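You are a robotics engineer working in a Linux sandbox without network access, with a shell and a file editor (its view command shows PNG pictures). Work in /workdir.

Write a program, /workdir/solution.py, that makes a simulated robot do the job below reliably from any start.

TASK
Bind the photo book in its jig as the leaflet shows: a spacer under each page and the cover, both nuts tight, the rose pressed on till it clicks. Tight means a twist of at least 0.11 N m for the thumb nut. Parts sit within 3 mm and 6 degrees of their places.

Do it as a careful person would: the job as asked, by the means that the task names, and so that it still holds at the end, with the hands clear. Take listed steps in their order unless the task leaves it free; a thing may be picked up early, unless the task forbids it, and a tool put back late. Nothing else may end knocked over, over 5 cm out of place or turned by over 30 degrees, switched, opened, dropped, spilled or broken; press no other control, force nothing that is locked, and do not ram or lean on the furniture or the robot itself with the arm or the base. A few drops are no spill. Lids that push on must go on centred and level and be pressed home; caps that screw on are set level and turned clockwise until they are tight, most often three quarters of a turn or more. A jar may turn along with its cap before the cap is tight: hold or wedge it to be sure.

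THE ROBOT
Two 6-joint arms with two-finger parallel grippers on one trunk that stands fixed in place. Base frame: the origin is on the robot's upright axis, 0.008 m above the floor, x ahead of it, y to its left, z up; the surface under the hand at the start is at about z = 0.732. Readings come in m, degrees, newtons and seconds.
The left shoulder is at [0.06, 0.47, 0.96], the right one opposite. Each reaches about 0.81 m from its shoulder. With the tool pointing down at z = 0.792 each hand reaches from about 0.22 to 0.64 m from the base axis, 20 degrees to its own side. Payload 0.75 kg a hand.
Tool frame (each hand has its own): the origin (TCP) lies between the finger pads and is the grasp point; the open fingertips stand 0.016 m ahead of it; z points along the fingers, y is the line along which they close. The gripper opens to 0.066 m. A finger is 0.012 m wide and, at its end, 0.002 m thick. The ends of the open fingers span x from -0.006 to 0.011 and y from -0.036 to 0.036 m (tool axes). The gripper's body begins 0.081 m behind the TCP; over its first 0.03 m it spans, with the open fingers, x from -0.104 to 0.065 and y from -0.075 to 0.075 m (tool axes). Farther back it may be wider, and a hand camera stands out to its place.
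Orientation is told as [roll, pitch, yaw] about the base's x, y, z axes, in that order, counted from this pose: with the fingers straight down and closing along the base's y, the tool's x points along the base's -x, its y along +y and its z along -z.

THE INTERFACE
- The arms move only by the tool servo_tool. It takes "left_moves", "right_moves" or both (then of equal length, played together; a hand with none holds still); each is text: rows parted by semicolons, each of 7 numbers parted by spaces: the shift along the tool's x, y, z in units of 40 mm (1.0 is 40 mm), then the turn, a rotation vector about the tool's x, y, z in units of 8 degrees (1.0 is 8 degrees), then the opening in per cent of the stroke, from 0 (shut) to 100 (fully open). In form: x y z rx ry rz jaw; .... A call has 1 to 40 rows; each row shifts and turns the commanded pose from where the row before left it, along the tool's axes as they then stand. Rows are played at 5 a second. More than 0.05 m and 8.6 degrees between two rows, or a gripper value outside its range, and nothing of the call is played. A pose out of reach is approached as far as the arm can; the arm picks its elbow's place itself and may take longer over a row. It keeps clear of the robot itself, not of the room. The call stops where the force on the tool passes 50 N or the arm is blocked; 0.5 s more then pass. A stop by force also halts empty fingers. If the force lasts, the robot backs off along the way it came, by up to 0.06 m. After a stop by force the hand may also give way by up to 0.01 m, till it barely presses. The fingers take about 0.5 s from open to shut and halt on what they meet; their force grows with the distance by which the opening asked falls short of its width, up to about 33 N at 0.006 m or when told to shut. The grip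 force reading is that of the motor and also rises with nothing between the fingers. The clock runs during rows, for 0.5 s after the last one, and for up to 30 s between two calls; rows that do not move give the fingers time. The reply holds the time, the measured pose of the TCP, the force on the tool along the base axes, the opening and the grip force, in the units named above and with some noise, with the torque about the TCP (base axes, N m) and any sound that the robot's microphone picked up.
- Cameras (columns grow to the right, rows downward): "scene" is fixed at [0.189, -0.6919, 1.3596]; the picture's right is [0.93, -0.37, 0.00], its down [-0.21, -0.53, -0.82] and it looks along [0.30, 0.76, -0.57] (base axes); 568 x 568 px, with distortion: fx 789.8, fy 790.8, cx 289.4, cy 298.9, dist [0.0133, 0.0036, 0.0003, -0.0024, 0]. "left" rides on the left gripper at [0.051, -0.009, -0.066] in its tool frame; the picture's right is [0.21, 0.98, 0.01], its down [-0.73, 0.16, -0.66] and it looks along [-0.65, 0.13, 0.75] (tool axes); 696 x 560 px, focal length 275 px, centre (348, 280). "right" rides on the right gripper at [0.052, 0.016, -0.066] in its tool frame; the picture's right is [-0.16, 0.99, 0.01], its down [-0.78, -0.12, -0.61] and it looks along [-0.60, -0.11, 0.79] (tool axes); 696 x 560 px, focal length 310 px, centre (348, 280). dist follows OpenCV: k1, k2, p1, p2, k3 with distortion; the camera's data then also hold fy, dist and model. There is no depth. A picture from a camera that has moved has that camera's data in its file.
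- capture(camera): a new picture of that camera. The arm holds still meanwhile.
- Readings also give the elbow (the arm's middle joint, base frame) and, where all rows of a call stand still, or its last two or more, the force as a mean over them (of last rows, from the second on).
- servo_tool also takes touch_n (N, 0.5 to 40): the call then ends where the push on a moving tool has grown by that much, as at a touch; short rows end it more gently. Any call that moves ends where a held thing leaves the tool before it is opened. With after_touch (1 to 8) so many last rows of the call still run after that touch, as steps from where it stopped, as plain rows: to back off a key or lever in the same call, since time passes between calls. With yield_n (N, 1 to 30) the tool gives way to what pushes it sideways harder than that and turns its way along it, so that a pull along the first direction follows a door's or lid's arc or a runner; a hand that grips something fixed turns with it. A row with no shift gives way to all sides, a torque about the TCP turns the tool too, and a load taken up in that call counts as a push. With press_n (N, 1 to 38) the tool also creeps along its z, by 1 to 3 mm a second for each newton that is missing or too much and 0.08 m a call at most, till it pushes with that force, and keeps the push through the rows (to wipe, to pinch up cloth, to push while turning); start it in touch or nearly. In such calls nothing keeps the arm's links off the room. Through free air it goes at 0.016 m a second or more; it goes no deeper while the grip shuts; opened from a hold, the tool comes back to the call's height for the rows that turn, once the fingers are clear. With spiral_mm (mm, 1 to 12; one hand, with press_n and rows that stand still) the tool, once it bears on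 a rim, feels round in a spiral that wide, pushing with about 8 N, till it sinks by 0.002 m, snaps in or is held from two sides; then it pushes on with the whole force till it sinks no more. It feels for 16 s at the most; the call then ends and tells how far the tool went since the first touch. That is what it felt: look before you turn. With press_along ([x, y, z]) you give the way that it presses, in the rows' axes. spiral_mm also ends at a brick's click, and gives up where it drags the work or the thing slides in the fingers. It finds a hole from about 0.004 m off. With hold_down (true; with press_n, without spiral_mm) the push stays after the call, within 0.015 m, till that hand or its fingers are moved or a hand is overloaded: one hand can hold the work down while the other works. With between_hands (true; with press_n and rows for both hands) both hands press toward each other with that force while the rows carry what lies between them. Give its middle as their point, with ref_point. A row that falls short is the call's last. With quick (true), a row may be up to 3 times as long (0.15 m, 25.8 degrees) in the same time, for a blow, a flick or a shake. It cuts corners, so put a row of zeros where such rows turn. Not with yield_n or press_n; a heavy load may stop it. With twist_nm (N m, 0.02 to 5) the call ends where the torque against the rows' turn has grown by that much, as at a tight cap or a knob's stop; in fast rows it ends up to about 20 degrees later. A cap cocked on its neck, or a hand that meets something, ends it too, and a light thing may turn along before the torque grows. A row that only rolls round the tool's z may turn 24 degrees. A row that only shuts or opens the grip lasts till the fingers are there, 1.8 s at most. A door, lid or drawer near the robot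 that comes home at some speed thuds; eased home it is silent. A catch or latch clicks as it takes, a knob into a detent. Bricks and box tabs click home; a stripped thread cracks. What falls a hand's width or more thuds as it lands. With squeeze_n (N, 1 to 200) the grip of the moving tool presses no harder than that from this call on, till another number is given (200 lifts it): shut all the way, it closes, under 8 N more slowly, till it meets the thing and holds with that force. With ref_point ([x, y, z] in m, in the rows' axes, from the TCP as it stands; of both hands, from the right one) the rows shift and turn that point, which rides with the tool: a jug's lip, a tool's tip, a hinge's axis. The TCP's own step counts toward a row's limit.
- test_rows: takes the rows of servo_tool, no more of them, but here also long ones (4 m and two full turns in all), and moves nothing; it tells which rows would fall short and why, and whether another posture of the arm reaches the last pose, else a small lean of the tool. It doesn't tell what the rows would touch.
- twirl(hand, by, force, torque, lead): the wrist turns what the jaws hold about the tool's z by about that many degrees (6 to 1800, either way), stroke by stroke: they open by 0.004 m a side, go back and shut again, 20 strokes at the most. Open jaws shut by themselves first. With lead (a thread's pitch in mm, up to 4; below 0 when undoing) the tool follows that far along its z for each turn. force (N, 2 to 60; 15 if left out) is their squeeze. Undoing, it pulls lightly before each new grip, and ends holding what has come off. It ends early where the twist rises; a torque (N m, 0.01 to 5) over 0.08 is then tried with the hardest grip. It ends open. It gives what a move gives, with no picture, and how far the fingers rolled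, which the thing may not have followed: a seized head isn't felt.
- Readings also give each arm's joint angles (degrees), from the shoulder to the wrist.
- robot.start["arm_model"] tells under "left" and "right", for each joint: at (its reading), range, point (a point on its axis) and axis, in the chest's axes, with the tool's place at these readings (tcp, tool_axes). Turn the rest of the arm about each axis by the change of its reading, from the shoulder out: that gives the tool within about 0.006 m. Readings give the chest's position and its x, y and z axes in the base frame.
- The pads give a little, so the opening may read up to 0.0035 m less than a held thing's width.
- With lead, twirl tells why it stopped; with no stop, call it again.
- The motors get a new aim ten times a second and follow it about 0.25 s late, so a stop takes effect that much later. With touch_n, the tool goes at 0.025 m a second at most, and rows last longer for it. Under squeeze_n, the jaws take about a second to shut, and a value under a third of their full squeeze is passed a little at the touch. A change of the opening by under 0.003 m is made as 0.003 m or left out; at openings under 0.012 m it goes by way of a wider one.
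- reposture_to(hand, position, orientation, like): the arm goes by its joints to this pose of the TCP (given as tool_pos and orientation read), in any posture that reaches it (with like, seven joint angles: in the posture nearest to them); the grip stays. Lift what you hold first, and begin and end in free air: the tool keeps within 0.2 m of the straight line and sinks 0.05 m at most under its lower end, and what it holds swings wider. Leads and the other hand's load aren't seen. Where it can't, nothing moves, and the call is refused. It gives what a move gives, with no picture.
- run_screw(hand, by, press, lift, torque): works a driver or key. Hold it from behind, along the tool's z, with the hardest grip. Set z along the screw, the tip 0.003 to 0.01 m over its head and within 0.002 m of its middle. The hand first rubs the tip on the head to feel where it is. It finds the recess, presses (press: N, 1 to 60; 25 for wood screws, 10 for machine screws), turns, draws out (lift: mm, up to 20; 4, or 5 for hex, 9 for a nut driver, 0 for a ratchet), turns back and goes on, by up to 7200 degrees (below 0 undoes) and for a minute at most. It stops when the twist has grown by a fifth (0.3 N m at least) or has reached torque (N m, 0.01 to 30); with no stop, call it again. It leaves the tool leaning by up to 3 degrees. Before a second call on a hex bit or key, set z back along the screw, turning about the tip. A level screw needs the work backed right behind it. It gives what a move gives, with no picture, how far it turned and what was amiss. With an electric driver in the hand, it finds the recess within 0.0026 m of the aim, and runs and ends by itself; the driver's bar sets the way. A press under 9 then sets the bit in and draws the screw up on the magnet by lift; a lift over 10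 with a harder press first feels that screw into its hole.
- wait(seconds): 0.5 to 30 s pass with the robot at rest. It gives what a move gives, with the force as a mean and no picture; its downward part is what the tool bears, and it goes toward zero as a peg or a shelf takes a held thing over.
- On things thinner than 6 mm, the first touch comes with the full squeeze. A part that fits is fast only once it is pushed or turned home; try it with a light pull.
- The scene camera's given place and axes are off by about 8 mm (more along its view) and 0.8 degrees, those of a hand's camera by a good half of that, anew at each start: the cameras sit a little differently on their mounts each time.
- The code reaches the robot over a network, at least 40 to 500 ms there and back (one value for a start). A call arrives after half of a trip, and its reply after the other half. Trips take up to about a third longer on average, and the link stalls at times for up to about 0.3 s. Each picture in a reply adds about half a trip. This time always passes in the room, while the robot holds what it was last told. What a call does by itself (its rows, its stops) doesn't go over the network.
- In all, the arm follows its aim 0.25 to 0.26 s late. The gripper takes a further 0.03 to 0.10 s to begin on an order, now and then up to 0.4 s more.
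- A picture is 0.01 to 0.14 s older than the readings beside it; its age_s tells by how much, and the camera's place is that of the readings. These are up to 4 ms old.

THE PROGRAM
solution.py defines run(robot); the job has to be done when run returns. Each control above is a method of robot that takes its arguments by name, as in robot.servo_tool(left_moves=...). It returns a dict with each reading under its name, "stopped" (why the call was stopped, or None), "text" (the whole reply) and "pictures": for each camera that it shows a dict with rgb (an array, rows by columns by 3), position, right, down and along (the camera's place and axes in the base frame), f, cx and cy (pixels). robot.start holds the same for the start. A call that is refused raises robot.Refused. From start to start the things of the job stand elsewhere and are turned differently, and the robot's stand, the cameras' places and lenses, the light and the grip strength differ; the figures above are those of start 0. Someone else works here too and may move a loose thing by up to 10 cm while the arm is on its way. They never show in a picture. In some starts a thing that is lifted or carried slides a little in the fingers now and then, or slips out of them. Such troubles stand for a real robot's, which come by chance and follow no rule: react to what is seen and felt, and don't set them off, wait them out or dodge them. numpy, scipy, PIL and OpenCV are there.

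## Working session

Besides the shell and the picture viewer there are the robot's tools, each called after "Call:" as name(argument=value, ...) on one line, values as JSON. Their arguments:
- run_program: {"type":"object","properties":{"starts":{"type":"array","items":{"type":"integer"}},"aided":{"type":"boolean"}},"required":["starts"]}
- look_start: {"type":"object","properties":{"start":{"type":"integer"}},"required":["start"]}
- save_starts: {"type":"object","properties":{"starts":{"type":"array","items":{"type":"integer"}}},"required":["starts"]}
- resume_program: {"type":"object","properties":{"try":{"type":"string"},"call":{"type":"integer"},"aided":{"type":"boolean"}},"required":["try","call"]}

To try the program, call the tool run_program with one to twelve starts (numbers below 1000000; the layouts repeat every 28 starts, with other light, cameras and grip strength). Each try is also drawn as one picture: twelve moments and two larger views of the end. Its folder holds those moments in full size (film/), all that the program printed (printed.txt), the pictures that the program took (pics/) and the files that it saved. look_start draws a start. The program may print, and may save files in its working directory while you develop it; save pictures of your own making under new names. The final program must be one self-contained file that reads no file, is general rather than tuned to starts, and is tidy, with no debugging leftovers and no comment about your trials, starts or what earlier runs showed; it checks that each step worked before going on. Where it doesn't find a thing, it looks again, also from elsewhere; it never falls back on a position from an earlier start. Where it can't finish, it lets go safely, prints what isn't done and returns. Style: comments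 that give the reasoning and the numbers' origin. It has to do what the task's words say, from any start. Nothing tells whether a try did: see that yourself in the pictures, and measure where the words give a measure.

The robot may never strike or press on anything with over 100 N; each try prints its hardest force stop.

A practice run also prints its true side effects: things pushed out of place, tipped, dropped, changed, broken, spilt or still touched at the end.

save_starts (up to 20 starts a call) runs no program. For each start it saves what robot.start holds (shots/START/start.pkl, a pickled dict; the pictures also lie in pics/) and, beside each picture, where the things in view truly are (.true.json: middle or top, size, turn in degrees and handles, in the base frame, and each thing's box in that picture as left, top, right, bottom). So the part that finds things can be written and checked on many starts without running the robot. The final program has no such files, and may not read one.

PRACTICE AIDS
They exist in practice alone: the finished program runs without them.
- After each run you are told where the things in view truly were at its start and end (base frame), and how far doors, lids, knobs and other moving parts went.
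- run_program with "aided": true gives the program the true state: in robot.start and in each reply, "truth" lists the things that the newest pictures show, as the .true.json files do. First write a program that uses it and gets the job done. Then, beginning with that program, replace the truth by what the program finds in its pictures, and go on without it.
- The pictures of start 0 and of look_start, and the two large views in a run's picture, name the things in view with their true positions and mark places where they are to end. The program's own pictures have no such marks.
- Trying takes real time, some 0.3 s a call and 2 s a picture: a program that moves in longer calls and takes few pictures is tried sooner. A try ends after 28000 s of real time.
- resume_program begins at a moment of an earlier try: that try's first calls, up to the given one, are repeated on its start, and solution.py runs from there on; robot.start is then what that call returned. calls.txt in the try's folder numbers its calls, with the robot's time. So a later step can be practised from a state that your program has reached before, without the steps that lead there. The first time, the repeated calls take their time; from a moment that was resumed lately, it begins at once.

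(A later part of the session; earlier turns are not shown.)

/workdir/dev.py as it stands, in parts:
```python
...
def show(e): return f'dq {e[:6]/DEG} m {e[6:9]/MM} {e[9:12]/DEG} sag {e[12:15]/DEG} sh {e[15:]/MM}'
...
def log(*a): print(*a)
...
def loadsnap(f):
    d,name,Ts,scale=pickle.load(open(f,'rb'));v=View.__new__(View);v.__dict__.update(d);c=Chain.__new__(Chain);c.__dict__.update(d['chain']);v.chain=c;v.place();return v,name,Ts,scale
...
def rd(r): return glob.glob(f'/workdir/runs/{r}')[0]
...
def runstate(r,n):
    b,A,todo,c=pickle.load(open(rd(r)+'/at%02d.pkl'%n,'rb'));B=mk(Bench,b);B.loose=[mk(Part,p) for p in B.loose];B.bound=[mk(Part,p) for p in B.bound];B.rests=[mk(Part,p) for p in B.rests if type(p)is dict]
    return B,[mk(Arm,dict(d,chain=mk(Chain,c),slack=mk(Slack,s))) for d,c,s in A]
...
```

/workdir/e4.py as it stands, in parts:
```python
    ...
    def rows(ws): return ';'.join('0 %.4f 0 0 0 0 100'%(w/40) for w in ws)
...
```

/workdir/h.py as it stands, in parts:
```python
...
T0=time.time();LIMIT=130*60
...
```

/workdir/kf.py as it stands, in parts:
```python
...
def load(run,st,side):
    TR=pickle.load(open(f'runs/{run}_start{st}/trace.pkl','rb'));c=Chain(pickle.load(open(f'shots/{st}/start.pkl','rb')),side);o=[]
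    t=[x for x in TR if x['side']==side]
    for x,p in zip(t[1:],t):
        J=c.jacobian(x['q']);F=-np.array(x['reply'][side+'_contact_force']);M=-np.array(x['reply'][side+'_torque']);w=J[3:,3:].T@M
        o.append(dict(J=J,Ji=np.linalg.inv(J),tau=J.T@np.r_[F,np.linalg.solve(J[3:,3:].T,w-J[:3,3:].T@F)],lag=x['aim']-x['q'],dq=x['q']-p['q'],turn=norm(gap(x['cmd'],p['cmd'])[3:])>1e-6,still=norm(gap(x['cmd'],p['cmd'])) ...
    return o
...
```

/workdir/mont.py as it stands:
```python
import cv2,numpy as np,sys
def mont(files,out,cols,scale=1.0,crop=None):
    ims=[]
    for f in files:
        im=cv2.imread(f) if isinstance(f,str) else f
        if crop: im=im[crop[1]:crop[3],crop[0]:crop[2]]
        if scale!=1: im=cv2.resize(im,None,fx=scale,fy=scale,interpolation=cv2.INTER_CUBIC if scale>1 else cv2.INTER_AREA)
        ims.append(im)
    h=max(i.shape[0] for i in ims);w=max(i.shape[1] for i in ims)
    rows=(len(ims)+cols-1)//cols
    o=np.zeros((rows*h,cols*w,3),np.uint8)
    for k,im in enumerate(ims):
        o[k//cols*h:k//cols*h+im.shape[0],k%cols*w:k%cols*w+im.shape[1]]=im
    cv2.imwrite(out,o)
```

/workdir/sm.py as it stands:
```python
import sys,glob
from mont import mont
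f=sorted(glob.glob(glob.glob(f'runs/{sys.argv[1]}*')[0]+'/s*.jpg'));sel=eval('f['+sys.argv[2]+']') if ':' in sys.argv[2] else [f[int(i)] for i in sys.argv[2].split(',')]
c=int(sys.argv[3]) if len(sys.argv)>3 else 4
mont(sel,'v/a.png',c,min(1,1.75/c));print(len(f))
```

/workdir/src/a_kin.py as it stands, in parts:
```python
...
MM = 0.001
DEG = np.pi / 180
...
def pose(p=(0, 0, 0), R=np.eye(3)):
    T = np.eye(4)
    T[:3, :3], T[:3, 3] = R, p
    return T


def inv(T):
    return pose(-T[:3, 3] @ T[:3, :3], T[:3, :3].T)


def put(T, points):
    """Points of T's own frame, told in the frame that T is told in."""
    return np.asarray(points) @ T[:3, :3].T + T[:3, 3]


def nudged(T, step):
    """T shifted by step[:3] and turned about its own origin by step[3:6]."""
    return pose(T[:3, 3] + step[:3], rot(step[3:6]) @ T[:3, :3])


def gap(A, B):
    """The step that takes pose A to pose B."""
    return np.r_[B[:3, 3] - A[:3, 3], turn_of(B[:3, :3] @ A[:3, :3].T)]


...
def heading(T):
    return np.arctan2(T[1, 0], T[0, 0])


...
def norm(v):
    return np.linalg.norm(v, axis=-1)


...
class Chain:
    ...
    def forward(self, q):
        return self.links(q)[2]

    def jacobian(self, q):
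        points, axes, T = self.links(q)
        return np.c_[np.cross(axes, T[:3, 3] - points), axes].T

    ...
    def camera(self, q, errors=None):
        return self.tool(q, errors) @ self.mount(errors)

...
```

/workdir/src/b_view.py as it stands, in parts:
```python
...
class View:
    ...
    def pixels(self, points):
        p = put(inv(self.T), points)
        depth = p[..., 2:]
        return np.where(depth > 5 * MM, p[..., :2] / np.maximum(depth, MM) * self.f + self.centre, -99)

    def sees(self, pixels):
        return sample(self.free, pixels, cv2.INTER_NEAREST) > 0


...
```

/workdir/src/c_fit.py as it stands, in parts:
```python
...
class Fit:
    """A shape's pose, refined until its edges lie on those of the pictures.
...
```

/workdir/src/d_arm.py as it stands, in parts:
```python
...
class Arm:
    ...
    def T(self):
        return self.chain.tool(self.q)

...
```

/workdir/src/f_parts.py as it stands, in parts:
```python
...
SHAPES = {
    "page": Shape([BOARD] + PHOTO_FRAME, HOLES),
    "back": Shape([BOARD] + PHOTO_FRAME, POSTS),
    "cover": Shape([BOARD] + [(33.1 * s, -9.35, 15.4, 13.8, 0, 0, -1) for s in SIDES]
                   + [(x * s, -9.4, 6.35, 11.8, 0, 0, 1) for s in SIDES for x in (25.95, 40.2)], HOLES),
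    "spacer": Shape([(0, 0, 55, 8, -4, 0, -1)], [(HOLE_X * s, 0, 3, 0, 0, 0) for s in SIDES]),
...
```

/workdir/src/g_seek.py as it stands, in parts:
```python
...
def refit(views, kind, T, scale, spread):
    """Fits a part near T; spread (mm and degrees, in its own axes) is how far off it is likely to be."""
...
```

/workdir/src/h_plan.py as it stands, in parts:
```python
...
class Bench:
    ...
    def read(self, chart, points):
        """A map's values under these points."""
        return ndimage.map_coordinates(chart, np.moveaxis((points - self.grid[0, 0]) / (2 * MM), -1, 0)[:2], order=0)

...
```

View /workdir/v/a.png

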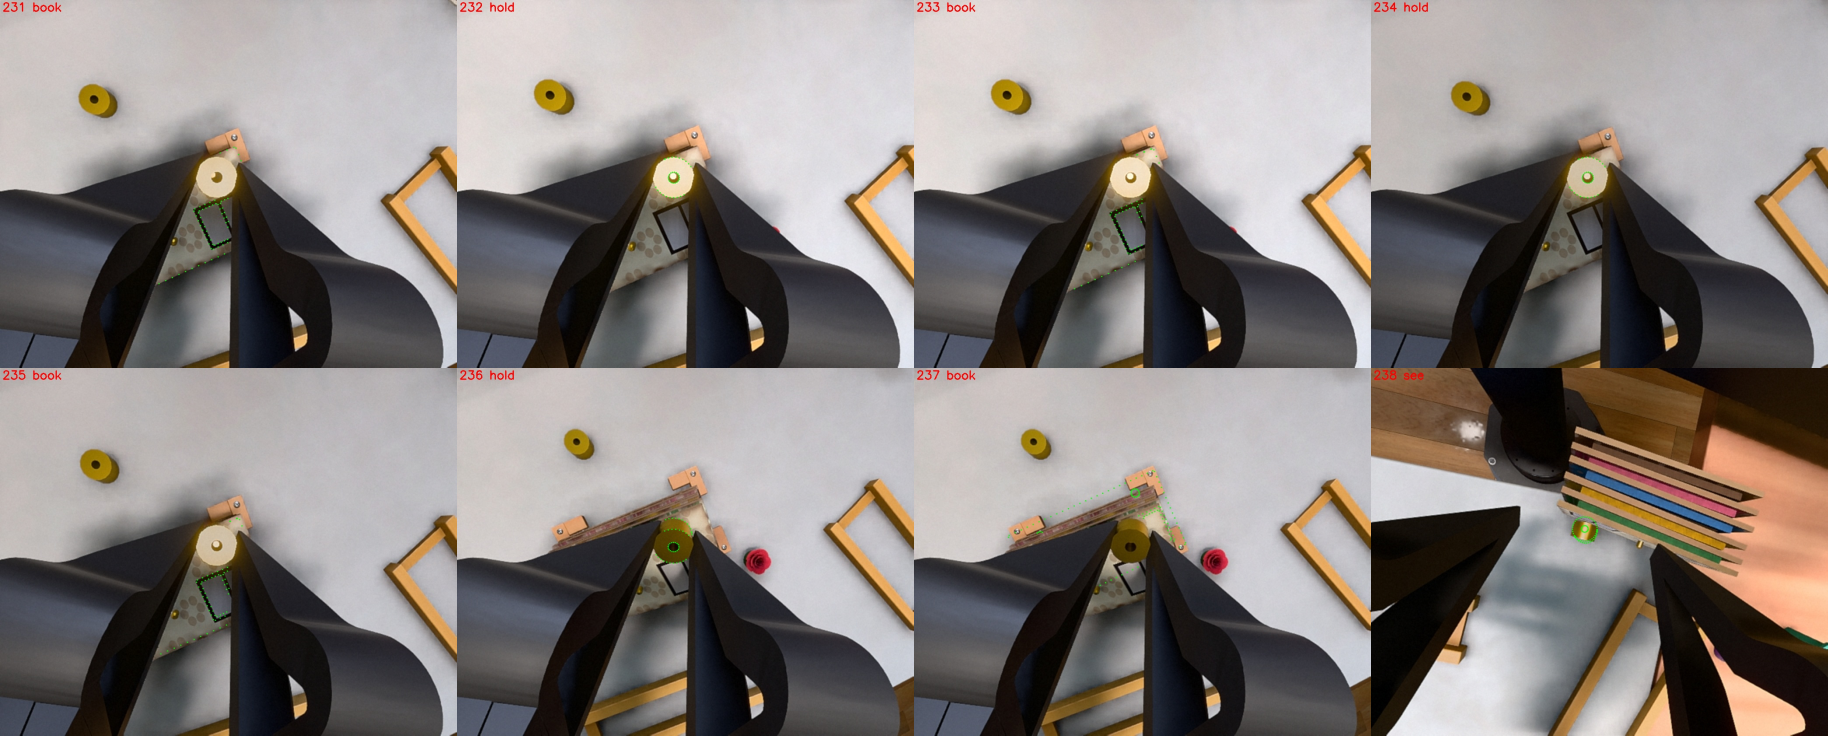

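```bash
cd /workdir && cat > t22.py <<'E'
from dev import *
r=sys.argv[1];t0,t1=map(float,sys.argv[2:4])
tr=pickle.load(open(rd(r)+'/trace.pkl','rb'));B,A=runstate(r,0);ch={a.side:a.chain for a in A}
for a,b in zip(tr,tr[1:]):
    if t0<b['reply']['t']<t1 and a['side']==b['side']:
        c=ch[b['side']]
        print('%.0f n%d'%(b['reply']['t'],b['n']),'cmd',(gap(a['cmd'],b['cmd'])/U)[:3].round(1),'got',(gap(c.forward(a['q']),c.forward(b['q']))/U)[:3].round(1),'daim',((b['aim']-a['aim'])/DEG)[[1,2,4]],'dq',((b['q']-a['q'])/DEG)[[1,2,4]],'lag',((b['aim']-b['q'])/DEG)[[1,2,4]],'q2 %.0f'%(b['q'][2]/DEG),np.round(b['reply'][b['side']+'_contact_force']).astype(int))
        x=b['x']
print(x[:12]/DEG,x[12:18]/U)
E
python t22.py 040_start128 1372 1402
```

```text
1373 n44 cmd [-255.3  200.5  -15. ] got [-252.9  198.8  -20.1] daim [-31.6   62.48  21.62] dq [-30.43  61.68  21.22] lag [-1.19  0.89 -0.08] q2 102 [10 -8 -5]
1376 n10 cmd [ -2.9   2.6 -44. ] got [  0.2   1.2 -33.7] daim [ 5.95  0.35 -4.51] dq [ 4.01  0.88 -4.87] lag [0.75 0.37 0.28] q2 103 [ 3 -3  4]
1378 n2 cmd [  2.   -2.2 -11.6] got [ -2.4   1.6 -14.2] daim [ 1.98 -0.85 -1.04] dq [ 2.18 -0.22 -0.77] lag [ 0.54 -0.27  0.02] q2 102 [-9  7  5]
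1378 n2 cmd [ -1.2   0.2 -13.6] got [ -0.3   0.8 -13.6] daim [ 1.8   0.09 -1.72] dq [ 1.85 -0.04 -1.6 ] lag [ 0.49 -0.14 -0.11] q2 102 [-6  6  4]
1380 n1 cmd [0. 0. 0.] got [0. 0. 0.] daim [0. 0. 0.] dq [0. 0. 0.] lag [ 0.49 -0.14 -0.11] q2 102 [-7  6  5]
1383 n13 cmd [ 1.7 -1.7 70.7] got [-1.8 -0.6 60.6] daim [-9.73  0.08  7.71] dq [-8.19  0.19  7.43] lag [-1.06 -0.25  0.17] q2 103 [-1  2 -8]
1393 n44 cmd [ 250.  -199.9   -4.2] got [ 251.7 -202.7    2.3] daim [ 32.47 -60.76 -23.31] dq [ 31.81 -61.7  -22.3 ] lag [-0.39  0.69 -0.85] q2 41 [-19  20   2]
1395 n6 cmd [ 0.7 -0.6 -2.6] got [ 1.3 -1.2 -4.6] daim [ 0.06  0.58 -1.16] dq [ 0.19  0.82 -1.89] lag [-0.53  0.46 -0.12] q2 42 [  9 -12   0]
1396 n2 cmd [ 0.3 -2.  -4.3] got [ 0.3 -0.5 -1.5] daim [ 0.94 -1.04  0.11] dq [ 0.3  -0.29 -0.04] lag [ 0.12 -0.29  0.04] q2 41 [-19  20   2]
1398 n2 cmd [-0.9  0.4  6.6] got [-0.1  0.2 -0.3] daim [-0.87  0.44  0.43] dq [ 0.07 -0.12  0.18] lag [-0.82  0.27  0.28] q2 41 [ 10 -10  -3]
1398 n2 cmd [-0.4 -0.4  1.4] got [-0.6  0.9 -0.2] daim [-0.09 -0.09  0.19] dq [-0.05  0.03  0.37] lag [-0.86  0.15  0.1 ] q2 41 [ 4 -4 -3]
1400 n2 cmd [ 0.7  0.8 -2.6] got [-0.2  0.3  0. ] daim [ 0.17  0.16 -0.34] dq [-0.04  0.05  0.08] lag [-0.64  0.26 -0.32] q2 41 [-14  15  -1]
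1400 n2 cmd [ 0.9 -0.5 -5.7] got [ 0.9 -1.  -0.4] daim [ 0.83 -0.54 -0.3 ] dq [ 0.33 -0.5  -0.04] lag [-0.14  0.22 -0.58] q2 41 [-18  19   3]
1402 n2 cmd [-0.8  0.2  7.7] got [-0.4  0.5 -0.3] daim [-0.86  0.21  0.65] dq [-0.01  0.    0.22] lag [-0.99  0.43 -0.14] q2 41 [-6  5 -2]
[-0.04 -0.84  0.34 -0.36 -0.31  0.1   0.2   0.75  0.47  0.15  0.17  0.19] [-0.04  0.18 -0.21  0.08 -0.02  0.09]
```

```bash
cd /workdir && python t22.py 040_start128 1402 1415; cat > t23.py <<'E'
from dev import *
# how nudges fare against elbow angle: |dz got| distribution for small commanded moves
for r in sorted(glob.glob('runs/040_*')):
    tr=pickle.load(open(r+'/trace.pkl','rb'));o=[]
    for side in ('left','right'):
        x=[e['x'] for e in tr if e['side']==side];x=np.median(x[len(x)//2:],0);o.append((x[6:12]/DEG).round(2))
    L=open(r+'/log.txt').read()
    print(r[-3:],*o,L.count('MISSED'))
E
python t23.py; awk '$1>=104 && $1<=118' runs/040_start128/log.txt | cut -c1-100
```

```text
1403 n2 cmd [-0.4  1.7 -7. ] got [ 0.6  0.1 -3.1] daim [ 0.03  1.31 -1.35] dq [ 0.21  0.25 -0.65] lag [-1.17  1.49 -0.84] q2 41 [ 3 -3 -1]
1404 n2 cmd [-1.1 -2.1  5.9] got [-0.6  0.9  1.6] daim [-0.21 -0.74  0.96] dq [-0.11 -0.25  0.8 ] lag [-1.27  1.   -0.68] q2 41 [-11  12  -2]
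1405 n2 cmd [-0.2 -0.4 -0.5] got [ 0.1 -0.7  2.1] daim [ 0.1  -0.09 -0.01] dq [-0.17  0.01 -0.06] lag [-1.    0.9  -0.63] q2 41 [-14  16  -1]
1406 n2 cmd [ 1.1  2.6 -6.7] got [ 0.6 -0.  -5.2] daim [ 0.14  1.03 -1.19] dq [ 0.3   0.53 -1.15] lag [-1.16  1.4  -0.67] q2 41 [ 12 -13   0]
1407 n2 cmd [-1.9 -3.1  5.1] got [-0.5  0.6 -0.3] daim [-0.11 -0.79  0.93] dq [ 0.01 -0.08  0.36] lag [-1.29  0.69 -0.1 ] q2 41 [-3  3 -4]
1408 n2 cmd [3.  2.2 1.4] got [-0.6  0.   2.9] daim [ 0.04 -0.35  0.27] dq [-0.21 -0.23  0.64] lag [-1.04  0.57 -0.46] q2 41 [-3  2 -1]
1410 n6 cmd [-1.  -2.6 10.3] got [ 0.8 -0.4  3.6] daim [-0.95  0.12  0.21] dq [-0.11 -0.43  0.41] lag [-1.88  1.12 -0.66] q2 41 [ 17 -19  -6]
1412 n7 cmd [1.8 0.6 9.1] got [-1.4  1.3  1.9] daim [-0.28 -1.25  1.6 ] dq [-0.12 -0.4   1.29] lag [-2.04  0.27 -0.35] q2 40 [-1  1 -9]
1415 n10 cmd [-35.1  23.7  -0.6] got [-28.4  14.9  25.8] daim [-11.45  22.63 -11.06] dq [-12.69  21.02 -11.04] lag [-0.8   1.88 -0.37] q2 61 [ 16 -19   1]
[-0.04 -0.93  0.48 -0.39 -0.31  0.11  0.2   0.8   0.49  0.15  0.18  0.19] [-0.  0.  0. -0.  0. -0.]
115 [0.18 0.79 0.46 0.14 0.21 0.29] [0.17 0.89 0.34 0.12 0.17 0.23] 2
116 [0.18 0.83 0.35 0.15 0.19 0.21] [0.2  0.83 0.43 0.14 0.2  0.26] 3
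120 [0.23 0.85 0.4  0.17 0.22 0.17] [0.17 0.93 0.4  0.15 0.18 0.19] 9
121 [0.19 0.84 0.39 0.15 0.2  0.21] [0.24 0.77 0.51 0.13 0.24 0.21] 6
124 [0.15 0.81 0.31 0.13 0.23 0.22] [0.24 0.89 0.43 0.14 0.16 0.16] 3
125 [0.44 1.44 0.72 0.2  0.26 0.31] [0.21 0.79 0.39 0.13 0.22 0.17] 0
128 [0.17 0.84 0.43 0.14 0.17 0.18] [0.2  0.82 0.45 0.16 0.2  0.14] 24
132 [0.19 0.77 0.41 0.14 0.18 0.14] [0.2  0.77 0.43 0.12 0.19 0.2 ] 4
134 [0.21 0.86 0.38 0.16 0.23 0.22] [0.2  0.86 0.47 0.14 0.18 0.16] 1
137 [0.15 0.82 0.44 0.15 0.24 0.19] [0.25 0.87 0.68 0.16 0.24 0.22] 28
138 [0.16 0.9  0.33 0.18 0.23 0.2 ] [0.19 0.9  0.39 0.15 0.23 0.18] 9
139 [0.23 0.89 0.43 0.19 0.2  0.22] [0.2  0.85 0.41 0.16 0.19 0.24] 2
104       nohome [-0.45 -0.17  0.05  0.23  0.33 -0.04]
104       in [ 0.6   0.68 -0.59  0.03  0.14  0.07]
104       in [ 0.6   0.68 -0.49  0.03  0.14  0.07]
104       in [ 0.6   0.68 -0.49  0.03  0.14  0.07]
104       in [ 0.6   0.68 -0.49  0.03  0.14  0.07]
104       in [ 0.6   0.68 -0.49  0.03  0.14  0.07]
104     hold [-0.    0.03  0.19 -0.8  -0.07  0.01] q0.90 op55.9
105     book [0. 0. 0. 0. 0. 0.] q0.00
106     MISSED [-0.11  0.82]
106     hold [-0.    0.01 -0.   -0.03 -0.04 -0.  ] q0.90 op55.9
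107     book [0. 0. 0. 0. 0. 0.] q0.00
108     hold [-0.01 -0.01 -0.03 -0.01 -0.08  0.  ] q0.90 op55.9
109     book [ 3.75 12.17 -0.13 -0.01 -0.    1.74] q0.85
109     posts [-0.06 -0.15 -0.1 ] q0.75 0.58
109     hold [0.01 0.01 0.02 0.02 0.06 0.  ] q0.90 op55.9
110     book [0. 0. 0. 0. 0. 0.] q0.00
111       home 4 [-0.29 -0.17  0.98  0.57  0.47  0.07]
111       in [0.12 0.44 0.66 0.47 0.38 0.06]
111       in [0.02 0.24 0.57 0.47 0.38 0.06]
111       in [0.02 0.34 0.67 0.47 0.38 0.05]
111       in [-0.17  0.04  0.57  0.47  0.37  0.06]
111       in [-0.18  0.14  0.57  0.47  0.37  0.05]
111     hold [ 0.   -0.01  0.02 -0.04 -0.04  0.01] q0.91 op55.9
112     book [0. 0. 0. 0. 0. 0.] q0.00
113     MISSED [-0.07 -0.64]
113     hold [ 0.   -0.    0.01  0.    0.04 -0.01] q0.91 op55.9
114     book [0. 0. 0. 0. 0. 0.] q0.00
115       home 1 [-0.06  0.32  0.65  0.33  0.35  0.05]
115       in [-0.5   0.8   0.14  0.24  0.16  0.25]
115       in [-0.34  0.86  0.02  0.13  0.15  0.23]
115       in [-0.27  0.62 -0.1   0.04  0.05  0.25]
115       in [-0.11  0.58 -0.33 -0.05 -0.05  0.17]
115       in [-0.3   0.38 -0.33 -0.05 -0.05  0.17]
115     hold [-0.    0.01  0.08 -0.39 -0.09 -0.01] q0.91 op55.9
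116     book [0. 0. 0. 0. 0. 0.] q0.00
117     MISSED [-0.08  0.48]
117     hold [ 0.   -0.01 -0.03 -0.02  0.02 -0.  ] q0.91 op55.9
118     book [0. 0. 0. 0. 0. 0.] q0.00
```

```bash
cd /workdir && awk '$1>=79 && $1<=200' runs/040_start128/log.txt | grep -E 'book|posts|MISS|cost|see' | grep -v 'q0.00' | tr -s ' ' | cut -c1-75 | head -90
```

```text
 79 yellow right cost 7.2 [ 392.65 -224.14 754.86] tilt 35 u 48 t 291.5
 79 book [-0.49 0.39 -0.29 -0.03 -0. 0.3 ] q0.94
 79 posts [ 0.11 -0.51 -0.04] q0.89 1.29
 80 see yellow [-0.16 0.57 -0.2 0.23 -0.27 0.02] z11.72 q0.97
 81 see yellow [ 0.02 -0.19 0.06 -0.1 -0.03 0.02] z11.78 q0.98
 87 see yellow [-0.56 -0.4 0.27 -0.21 0.16 -0.31] z21.00 q0.89
 89 spacer left cost 4.5 [356.75 -8.55 752.3 ] tilt 35 u 1 t 630.6
 89 book [ 0.47 -1.1 -0.11 -0.02 0. -0.43] q0.88
 89 posts [ 0.33 -0.35 -0.18] q0.92 1.21
 90 see spacer [-0.41 0.13 0.66 -0.02 0.21 -0.04] z10.13 q0.97
 91 see spacer [-0.1 -0.14 -0.24 -0.09 -0.04 -0.04] z9.88 q0.95
 94 book [ 0.12 -0.17 0.06 -0.01 0.01 -0.14] q0.59
 96 book [-0.63 0.2 0. -0.01 0.01 0.06] q0.67
 96 see spacer [-0.3 0.25 -0.84 -0.04 0.2 -0.03] z24.46 q0.93
 97 book [ 0.47 -0.28 0.42 -0.02 0.02 0.42] q0.92
 98 green left cost 1.1 [542.34 220.48 750.85] tilt 20 u -15 t 751.8
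 98 book [ -3.61 -11.37 -0.21 -0.02 0.01 -1.05] q0.85
 98 posts [ 0.05 0.12 -0.36] q0.89 1.13
 99 see green [ 1.07 -0.26 1.01 -0.05 0.39 -0.29] z8.80 q0.95
100 see green [-0.31 0.66 -0.64 -0.04 0.12 0.07] z8.15 q0.97
106 MISSED [-0.11 0.82]
109 book [ 3.75 12.17 -0.13 -0.01 -0. 1.74] q0.85
109 posts [-0.06 -0.15 -0.1 ] q0.75 0.58
113 MISSED [-0.07 -0.64]
117 MISSED [-0.08 0.48]
120 book [-0.25 -0.13 -0.12 -0.01 -0. 0.06] q0.95
120 posts [-0.16 -0.23 0.06] q0.71 0.68
124 MISSED [-0.7 -0.9]
128 MISSED [-0.29 0.36]
131 book [ 0.2 -0.05 -0.14 -0.01 -0. 0.06] q0.96
131 posts [-0.05 -0.09 0.11] q0.71 0.64
135 MISSED [-0.06 0.33]
139 MISSED [-1.37 -1.02]
142 book [-0.01 0.15 0.12 -0.01 -0. 0. ] q0.94
142 posts [ 0.06 0.01 -0.04] q0.74 0.58
146 MISSED [-0.32 -0.65]
150 MISSED [-0.17 0.22]
152 see green [-0.95 -2.59 2.19 -0.05 -0.69 -0.18] z8.89 q0.96
153 green left cost 0.9 [540.21 219.96 751.66] tilt 20 u -15 t 984.4
153 book [ -3.25 -11.99 -0.07 -0.02 -0. -1.83] q0.87
153 posts [ 0.24 0.4 -0.05] q0.91 1.13
154 see green [ 0.35 1.38 -0.12 -0.05 0.23 0.17] z8.86 q0.94
155 see green [-0.44 -0.2 -0.21 0. -0.04 -0.01] z8.65 q0.95
161 MISSED [-0.51 -0.62]
164 book [ 3.18 11.76 -0.08 -0.01 0. 1.76] q0.88
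164 posts [-0.08 -0.1 -0.09] q0.82 0.40
168 MISSED [-0.11 -0.19]
172 MISSED [-0.93 -0.84]
175 book [-0.03 0.91 -0.01 -0.01 -0. 0.04] q0.93
175 posts [-0.08 -0.14 0.09] q0.72 0.69
179 MISSED [-0.31 -0.23]
183 MISSED [-0.41 0.18]
186 book [ 0.33 -0. 0.01 -0.01 0. 0.05] q0.94
186 posts [-0.05 -0.11 0.02] q0.69 0.61
190 see green [-0.41 0.51 -0.45 -0.3 0.02 0.21] z28.40 q0.82
192 spacer right cost 15.2 STOP [ 371.21 -109.09 744.6 ] tilt 25 u 45 t 685
192 see spacer [-0.18 0.01 -0.38 -0.25 -0.32 0.09] z1.56 q0.98
193 see spacer [ 0.22 0.02 0.12 -0.51 0.09 -0.01] z1.68 q0.97
196 see spacer [-0.4 -0.53 -1.1 -0.8 0.23 0.26] z0.50 q0.97
197 spacer left cost 0.4 [440.23 81.1 743.19] tilt 25 u 26 t 1134.2
197 book [-0.09 -0.65 0.2 -0.03 -0. -0.26] q0.89
197 posts [ 0.76 -0.63 -0.2 ] q0.87 1.10
198 see spacer [ 0.05 0.24 -0.77 0.16 0.03 -0.08] z-0.49 q0.97
199 see spacer [ 0.03 -0.22 -0.35 -0.04 0.03 -0.02] z-0.85 q0.98
```

```bash
cd /workdir && cat > t24.py <<'E'
from dev import *
r='040_start128'
tr=pickle.load(open(rd(r)+'/trace.pkl','rb'))
for n in (39,71,89,98,153,197,209,226):
    v,name,Ts,s=loadsnap(rd(r)+'/s%03d.pkl'%n)
    k=np.argmin([norm(e['q']-v.q) for e in tr]);e=tr[k];p=[x for x in tr[:k] if x['side']==e['side']][-1]
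    print(n,name,(v.q/DEG).round(1),e['reply']['left_joint angles'],'from',(p['q']/DEG).round(),Ts[0][:3,3]/MM,'%.1f'%(heading(Ts[0])/DEG))
print(show(v.chain.errors))
E
python t24.py; python sm.py 040_start128 39,89,98,153,197,209 3
```

```text
39 book [ -36.    63.9   28.5  -20.2   71.  -130.5] [36.0, 63.8, 0.0, 28.8, 20.2, 70.7, 130.4] from [ -35.   61.   43.  -32.   55. -120.] [520.81  11.71 750.05] -86.1
71 book [ -34.8   57.    43.5  -25.    60.2 -127.1] [34.8, 56.9, 0.0, 43.7, 25.0, 59.9, 127.0] from [ -37.   56.   48.  -21.   58. -129.] [522.51  21.98 756.91] -84.5
89 book [ -34.5   58.4   45.6  -35.4   52.3 -119.7] [34.5, 58.4, 0.0, 45.8, 35.6, 52.1, 119.5] from [ -4. -23. 123.  -5.  75.  -7.] [523.63  22.27 763.71] -85.0
98 book [ -37.2   64.3   27.4  -19.6   71.1 -133.1] [37.2, 64.2, 0.0, 27.6, 19.6, 70.8, 133.0] from [ -34.   61.   44.  -37.   52. -118.] [519.85  10.81 763.93] -85.6
153 book [ -37.    64.4   27.8  -19.4   70.8 -133.1] [37.2, 64.2, 0.0, 27.6, 19.6, 70.8, 133.0] from [ -34.   61.   44.  -37.   52. -118.] [520.28  10.97 763.59] -85.5
197 book [ -34.8   58.2   42.5  -24.6   60.5 -127.1] [34.8, 58.1, 0.0, 42.7, 24.7, 60.2, 127.0] from [ -4. -23. 123.  -5.  75.  -7.] [524.41  21.17 770.53] -84.2
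209 book [ -36.2   63.7   28.8  -20.    70.9 -130.9] [36.0, 63.8, 0.0, 28.8, 20.2, 70.7, 130.4] from [ -35.   61.   43.  -32.   55. -120.] [519.63  10.64 770.72] -85.8
226 book [-46.   59.8  39.9   5.1  48.3 159. ] [46.0, 60.0, 0.0, 39.7, -5.3, 48.1, -158.9] from [ -38.   59.   43.  -19.   62. -131.] [523.36  22.28 777.15] -84.1
dq [-0.77  0.01 -0.33  4.55  3.9   1.58] m [ 3.02 -1.29  2.09] [-0.01  0.44  0.03] sag [-0.3   0.29  0.22] sh [-0.89  1.9  -5.15]
287
```

View /workdir/v/a.png

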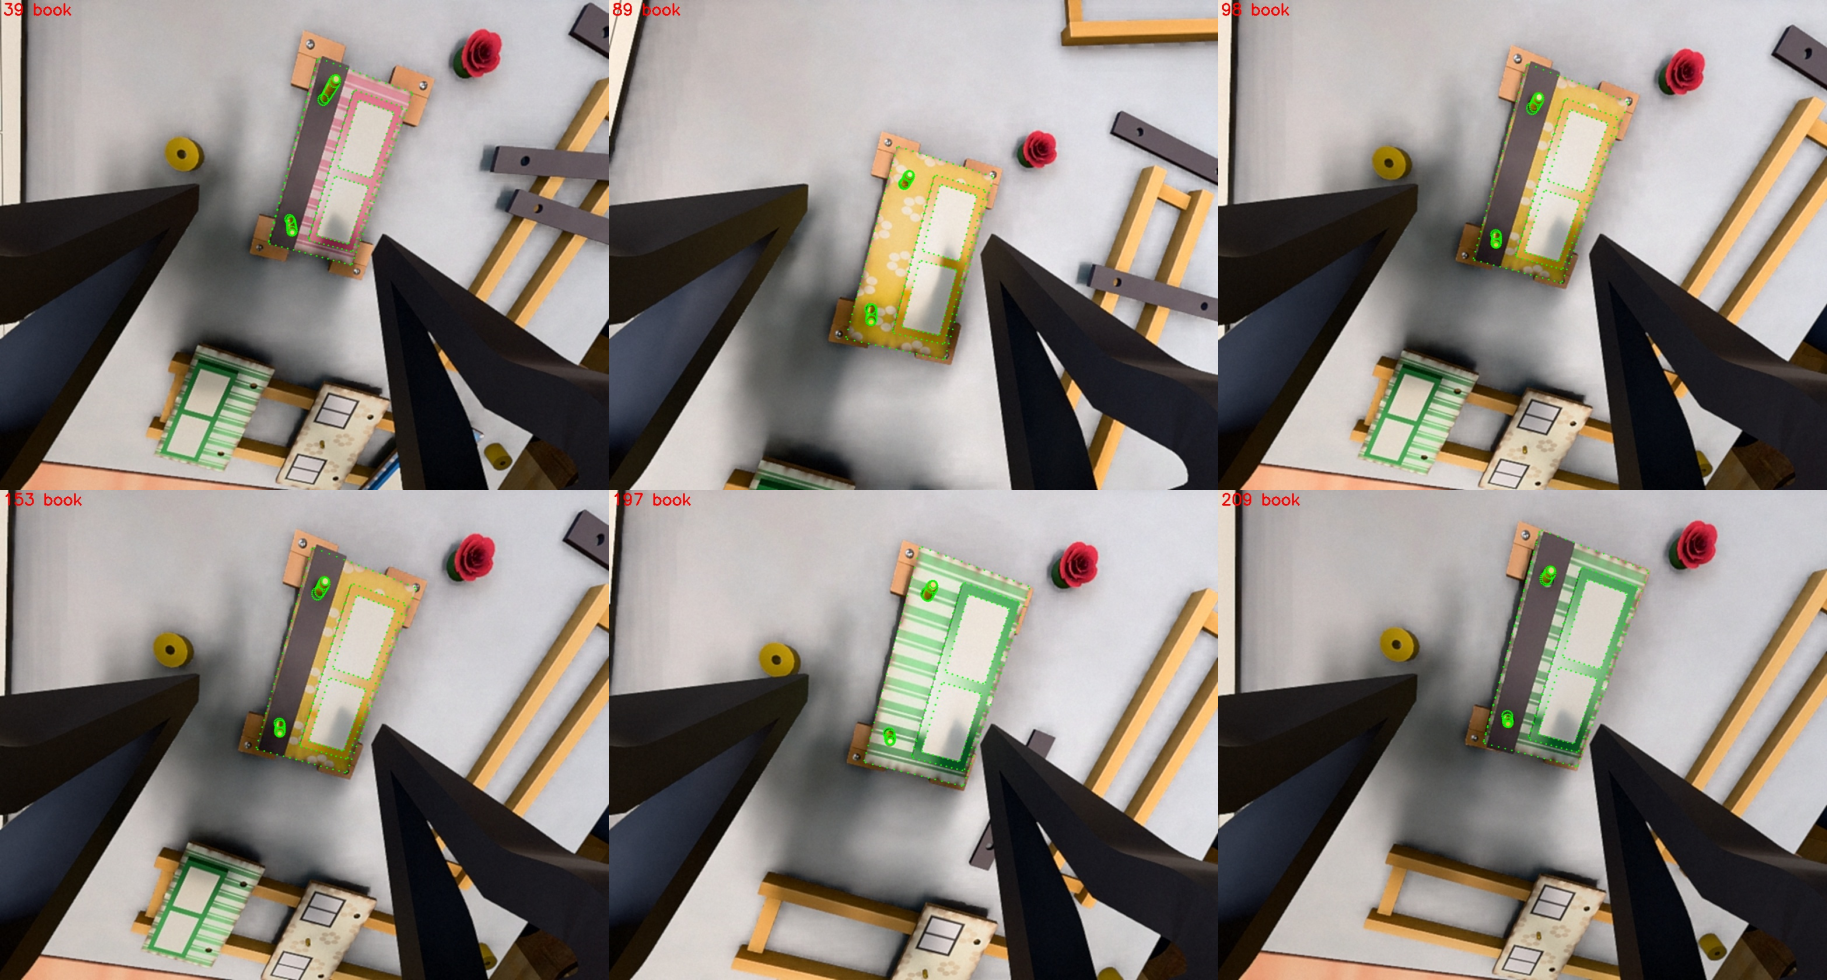

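```bash
cd /workdir && cat src/b_view.py; cat > t25.py <<'E'
from dev import *
from scipy.optimize import least_squares
r='040_start128'
for n,at in ((39,3),(98,7),(153,7),(89,6),(197,8)):
    v,name,Ts,s=loadsnap(rd(r)+'/s%03d.pkl'%n);B,A=runstate(r,at)
    P=[];X=[];o=[]
    for p in [B.board]+[p for p in B.loose if p.kind!='rose']:
        if not v.sees(v.pixels(p.T[None,:3,3]))[0] and p is not B.board: continue
        if p is B.board: f=Fit([v],SHAPES[p.kind],Ts[0],s,[.003]*3+[.05]*3+[1e-4],(1,.7))
        else: f=max((refit([v],p.kind,pose([dx,dy,0])@p.T,s,[3,3,2,2,2,2]) for dx in (-.008,0,.008) for dy in (-.016,-.008,0)),key=lambda f:f.quality)
        o.append((p.name,round(f.quality,2),((f.T-p.T)[:3,3]/MM).round()))
        if f.quality>.84:
            pts=SHAPES[p.kind].rows[::20,:3]*B.mm;P.append(v.pixels(put(f.T,pts)));X.append(put(p.T if p.kind!='nut' else pose(p.T[:3,3],f.T[:3,:3]),pts))
    P=np.vstack(P);X=np.vstack(X);T0=v.T.copy()
    def res(T): v.T=T;return (v.pixels(X)-P).ravel()
    f=least_squares(lambda d:res(nudged(T0,d*U)),np.zeros(6),loss='soft_l1');print(n,o,'\n  cam',f.x,'rms',f.fun.std().round(2),'joints',np.linalg.solve(v.chain.jacobian(v.q),gap(v.tool,nudged(T0,f.x*U)@inv(T0)@v.tool))/DEG)
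    print('  single',[(j,g.x.round(2)[0],g.fun.std().round(1)) for j in range(6) for g in [least_squares(lambda d:res(v.chain.camera(v.q+np.eye(6)[j]*d*DEG)),[0.])]])
E
python t25.py | sed 's/np.float64//g; s/array//g'
```

```text
# ---------------------------------------------------------------------------- pictures

def given_pose(picture):
    axes = np.c_[picture["right"], picture["down"], picture["along"]]
    return pose(picture["position"], rot(turn_of(axes)))


# One finger in the tool's frame, its pad at y = 0 (mm, traced from pictures of the hand).
FINGER = np.array([[-2, 0, 16.5], [7.8, 0, 16.5], [-2, 2.6, 16.5], [7.8, 2.6, 16.5],
                   [-41, 10, -85], [21, 6, -45], [-41, 48, -85], [22, 29, -45], [19, 22, -26]]) * MM


class View:
    """A hand camera's picture, with the joint angles that it was taken at."""

    def __init__(self, chain, picture, opening):
        self.chain, self.opening = chain, opening
        self.f = picture["f"]
        self.centre = np.array([picture["cx"], picture["cy"]]) - 0.5
        self.rgb = np.ascontiguousarray(picture["rgb"], np.uint8)
        if "dist" in picture:
            K = np.array([[self.f, 0, self.centre[0]], [0, self.f, self.centre[1]], [0, 0, 1]])
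            lens = K.copy()
            lens[1, 1] = picture["fy"]
            self.rgb = cv2.undistort(self.rgb, lens, np.array(picture["dist"], float), None, K)
        self.q = chain.backward(given_pose(picture) @ inv(chain.given_mount))
        self.place()

    def place(self, slip=np.zeros(6)):
        """Works out the camera's pose, and the pixels that the fingers leave free."""
        self.T = nudged(self.chain.camera(self.q), slip)
        self.tool = self.T @ inv(self.chain.mount())
        self.free = np.ones(self.rgb.shape[:2], np.uint8)
        for side in (1, -1):
            self.hide(put(self.tool, (FINGER + [0, self.opening / 2, 0]) * [1, side, 1]))
        self.field = edge_field(self.rgb, self.free, 1.5)

    def hide(self, corners):
        """Leaves out the pixels that a convex body covers."""
        points = put(inv(self.T), corners)
        pixels = points[:, :2] / np.maximum(points[:, 2:], 2 * MM) * self.f + self.centre
        hull = cv2.convexHull(pixels.round().astype(np.int32))
        cv2.fillConvexPoly(self.free, hull, 0)
        cv2.polylines(self.free, [hull], True, 0, 5)

    def pixels(self, points):
        p = put(inv(self.T), points)
        depth = p[..., 2:]
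        return np.where(depth > 5 * MM, p[..., :2] / np.maximum(depth, MM) * self.f + self.centre, -99)

    def sees(self, pixels):
        return sample(self.free, pixels, cv2.INTER_NEAREST) > 0


def sample(image, pixels, how=cv2.INTER_LINEAR):
    grid = pixels if pixels.ndim == 3 else pixels[None]
    values = cv2.remap(image, grid.astype(np.float32), None, how)
    return values if pixels.ndim == 3 else values[0]


def level_grid(low, high, step, z):
    """Points of a level plane; the first index runs along x, the second along y."""
    x, y = np.meshgrid(np.arange(low[0], high[0], step), np.arange(low[1], high[1], step), indexing="ij")
    return np.stack([x, y, np.full_like(x, z)], -1)


# ------------------------------------------------------------------------- calibration

TABLE_GUESS = 0.732                     # the task's figure; good to a centimetre or two
BENCH = np.array([0.12, -0.48]), np.array([0.74, 0.44])     # what lies between the arms


def shared_points(views):
    """Marks on the table that two pictures share: (picture, pixel) twice, and a rough place.

    The pictures are first laid flat on the table by the readings, so that a mark looks the
    same from every side and lies within a few centimetres of its partner.
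    """
    step = 0.7 * MM
    grid = level_grid(*BENCH, step, TABLE_GUESS + 0.015)
    sift, found = cv2.SIFT_create(900, contrastThreshold=0.02), []
    for view in views:
        pixels = view.pixels(grid)
        sight = view.T[:3, 3] - grid
        usable = view.sees(pixels) & (sight[..., 2] > 0.5 * norm(sight))
        flat = sample(cv2.cvtColor(view.rgb, cv2.COLOR_RGB2GRAY), pixels)
        marks = sift.detect(flat, cv2.erode(usable.astype(np.uint8), np.ones((11, 11))))
        marks = list({m.pt: m for m in marks if m.size < 16}.values())
        for mark in marks:
            mark.angle = 0
        marks, looks = sift.compute(flat, marks)
        found.append((grid[0, 0] + step * np.reshape([(m.pt[1], m.pt[0], 0) for m in marks], (-1, 3)), looks))
    which, pixels, places = [], [], []
    for i, (here, looks) in enumerate(found):
        for j, (there, others) in enumerate(found[:i]):
            if min(len(here), len(there)) < 10:
                continue
            near = (norm(here[:, None] - there) < 0.07).astype(np.uint8)
            pairs = np.reshape([(m[0].queryIdx, m[0].trainIdx)
                                for m in cv2.BFMatcher().knnMatch(looks, others, 2, near)
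                                if len(m) == 2 and m[0].distance < 0.7 * m[1].distance], (-1, 2))
            if len(pairs) < 10:
                continue
            agree = cv2.findHomography(here[pairs[:, 0], :2] / MM, there[pairs[:, 1], :2] / MM, cv2.RANSAC, 5)[1]
            if agree is None or agree.sum() < 10:
                continue
            for a, b in pairs[agree.ravel() > 0]:
                which.append((i, j))
                pixels.append((views[i].pixels(here[a]), views[j].pixels(there[b])))
                places.append((here[a] + there[b]) / 2)
    return np.array(which), np.array(pixels), np.array(places)


def calibrate(chains, views):
    """Bundle adjustment over both arms' errors. Returns the marks' places."""
    which, pixels, X = shared_points(views)
    if len(X) < 200:
        raise Trouble("the pictures share too few marks to calibrate the arms")
    n, size = len(views), len(chains[0].errors)
    shared = size * len(chains)
    # Spreads: the task's figures for joints and mounts. Each picture may besides be a
    # little off by itself, being up to 0.14 s older than its readings.
    arm_spread = [1 * DEG] + [3 * DEG] * 5 + [8 * MM] * 3 + [0.4 * DEG] * 3 + [1 * DEG, 2 * DEG, 5 * DEG] + [3 * MM] * 3
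    stiff = 1 / np.array(arm_spread * len(chains) + ([0.15 * MM] * 3 + [0.04 * DEG] * 3) * n) ** 2
    x = np.r_[np.concatenate([c.errors for c in chains]), np.zeros(6 * n)]
    focal = np.array([v.f for v in views])[which][..., None]
    rays = (pixels - np.array([v.centre for v in views])[which]) / focal
    for blur in (30, 20, 10, 6, 4, 2, 2, 1, 1, 0.5, 0.5, 0.3, 0.3, 0.3, 0.3, 0.3):
        cameras, D = [], np.c_[np.zeros((6 * n, shared)), np.eye(6 * n)]
        for i, view in enumerate(views):
            at = size * chains.index(view.chain)
            errors = x[at:at + size]
            T = view.chain.camera(view.q, errors)
            for k, e in enumerate(np.eye(size) * 1e-5):
                D[6 * i:6 * i + 6, at + k] = gap(T, view.chain.camera(view.q, errors + e)) / 1e-5
            cameras.append(nudged(T, x[shared + 6 * i:]))
        C = np.array(cameras)[which]
        d = X[:, None] - C[..., :3, 3]
        Y = np.einsum("nki,nkij->nkj", d, C[..., :3, :3])
        depth = np.maximum(Y[..., 2:], 0.02)
        miss = (Y[..., :2] / depth - rays) * focal
        P = np.concatenate([np.broadcast_to(np.eye(2), (len(X), 2, 2, 2)), -(Y[..., :2] / depth)[..., None]], -1)
        error = norm(miss.reshape(-1, 4))
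        weight = (1 / np.hypot(1, error / blur) / 0.3)[:, None, None]       # marks are good to 0.3 px
        JX = (P * (focal / depth * weight)[..., None]) @ C[..., :3, :3].swapaxes(-1, -2)
        JC = np.zeros((len(X), 4, 12))
        for k in (0, 1):
            JC[:, 2 * k:2 * k + 2, 6 * k:6 * k + 6] = np.concatenate([-JX[:, k], np.cross(JX[:, k], d[:, k, None])], -1)
        JX, r = JX.reshape(-1, 4, 3), (miss * weight).reshape(-1, 4, 1)
        # Each mark's place is eliminated on its own, which leaves a small dense system.
        solve_x = np.linalg.inv(JX.swapaxes(1, 2) @ JX + np.eye(3)) @ JX.swapaxes(1, 2)
        rest = np.eye(4) - JX @ solve_x
        columns = np.repeat((6 * which[..., None] + np.arange(6)).reshape(-1, 1, 12), 4, 1)
        A = sparse.csr_matrix(((rest @ JC).ravel(), columns.ravel(), np.arange(4 * len(X) + 1) * 12),
                              shape=(4 * len(X), 6 * n))
        step = -np.linalg.solve(D.T @ (A.T @ A).toarray() @ D + np.diag(stiff),
                                D.T @ (A.T @ (rest @ r).ravel()) + stiff * x)
        X = X - (solve_x @ (r + JC @ (D @ step)[columns[:, 0], None]))[..., 0]
        x = x + step
    for k, chain in enumerate(chains):
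        chain.errors = x[size * k:size * (k + 1)]
    for i, view in enumerate(views):
        view.place(x[shared + 6 * i:])
    if np.median(error) > 0.6:
        raise Trouble("the pictures do not agree with any calibration of the arms")
    return X[error < 0.5]


39 [('pink', (0.83), ([ -3., -10.,  -1.])), ('green', (0.96), ([  1., -12.,   1.])), ('cover', (0.92), ([ 2., -9.,  1.])), ('spacer', (0.96), ([-5., -6., -1.])), ('spacer', (0.94), ([-4., -6., -1.])), ('nut', (0.97), ([ -2., -13.,  -2.]))] 
  cam [ 5.   12.94  0.41 -0.39  0.36  1.62] rms 0.85 joints [ 1.16 -3.6   7.2  -0.83 -3.47  0.86]
  single [(0, (0.77), (2.5)), (1, (-0.11), (9.5)), (2, (0.38), (9.4)), (3, (0.98), (4.4)), (4, (0.71), (8.8)), (5, (0.67), (8.6))]
98 [('yellow', (0.84), ([ -4., -11.,  -0.])), ('green', (0.96), ([  1., -13.,   1.])), ('cover', (0.94), ([  1., -10.,   1.]))] 
  cam [ 3.65 13.12 -0.49 -0.11 -0.04  1.5 ] rms 0.17 joints [ 1.02 -4.87  9.81 -0.5  -4.92  1.31]
  single [(0, (0.79), (1.5)), (1, (-1.03), (3.5)), (2, (-0.68), (5.8)), (3, (1.16), (2.2)), (4, (1.21), (5.9)), (5, (0.22), (7.0))]
153 [('yellow', (0.84), ([ -3., -11.,  -1.])), ('green', (0.96), ([ -1., -12.,   1.])), ('cover', (0.93), ([ 1., -9.,  0.])), ('nut', (0.95), ([ -2., -14.,  -2.]))] 
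  cam [ 2.4  12.25  0.57 -0.22 -0.3   1.  ] rms 1.26 joints [ 0.94 -4.91  9.76 -0.59 -4.95  1.78]
  single [(0, (0.92), (3.0)), (1, (-0.46), (12.3)), (2, (0.27), (12.8)), (3, (1.83), (4.4)), (4, (0.9), (11.7)), (5, (0.63), (12.3))]
89 [('yellow', (0.88), ([ 0., -1., -0.])), ('spacer', (0.98), ([-5., -0., -2.])), ('spacer', (0.93), ([-11.,  -8.,  -9.]))] 
  cam [-1.91  1.65  0.15 -0.13 -0.56  0.5 ] rms 0.68 joints [-0.08 -1.24  2.54 -0.37 -1.85  0.71]
  single [(0, (0.08), (1.8)), (1, (0.16), (1.6)), (2, (0.15), (1.7)), (3, (0.18), (1.6)), (4, (-0.06), (2.1)), (5, (0.21), (2.0))]
197 [('green', (0.89), ([-0., -1.,  0.])), ('cover', (0.95), ([-1.,  1.,  0.])), ('nut', (0.97), ([ 0., -1., -1.]))] 
  cam [-1.38  0.68 -0.16  0.01 -0.58  0.07] rms 0.45 joints [-0.08 -0.81  1.68  0.1  -1.3   0.42]
  single [(0, (0.05), (1.0)), (1, (0.09), (1.0)), (2, (0.05), (1.1)), (3, (0.11), (1.1)), (4, (-0.02), (1.3)), (5, (0.11), (1.2))]
```

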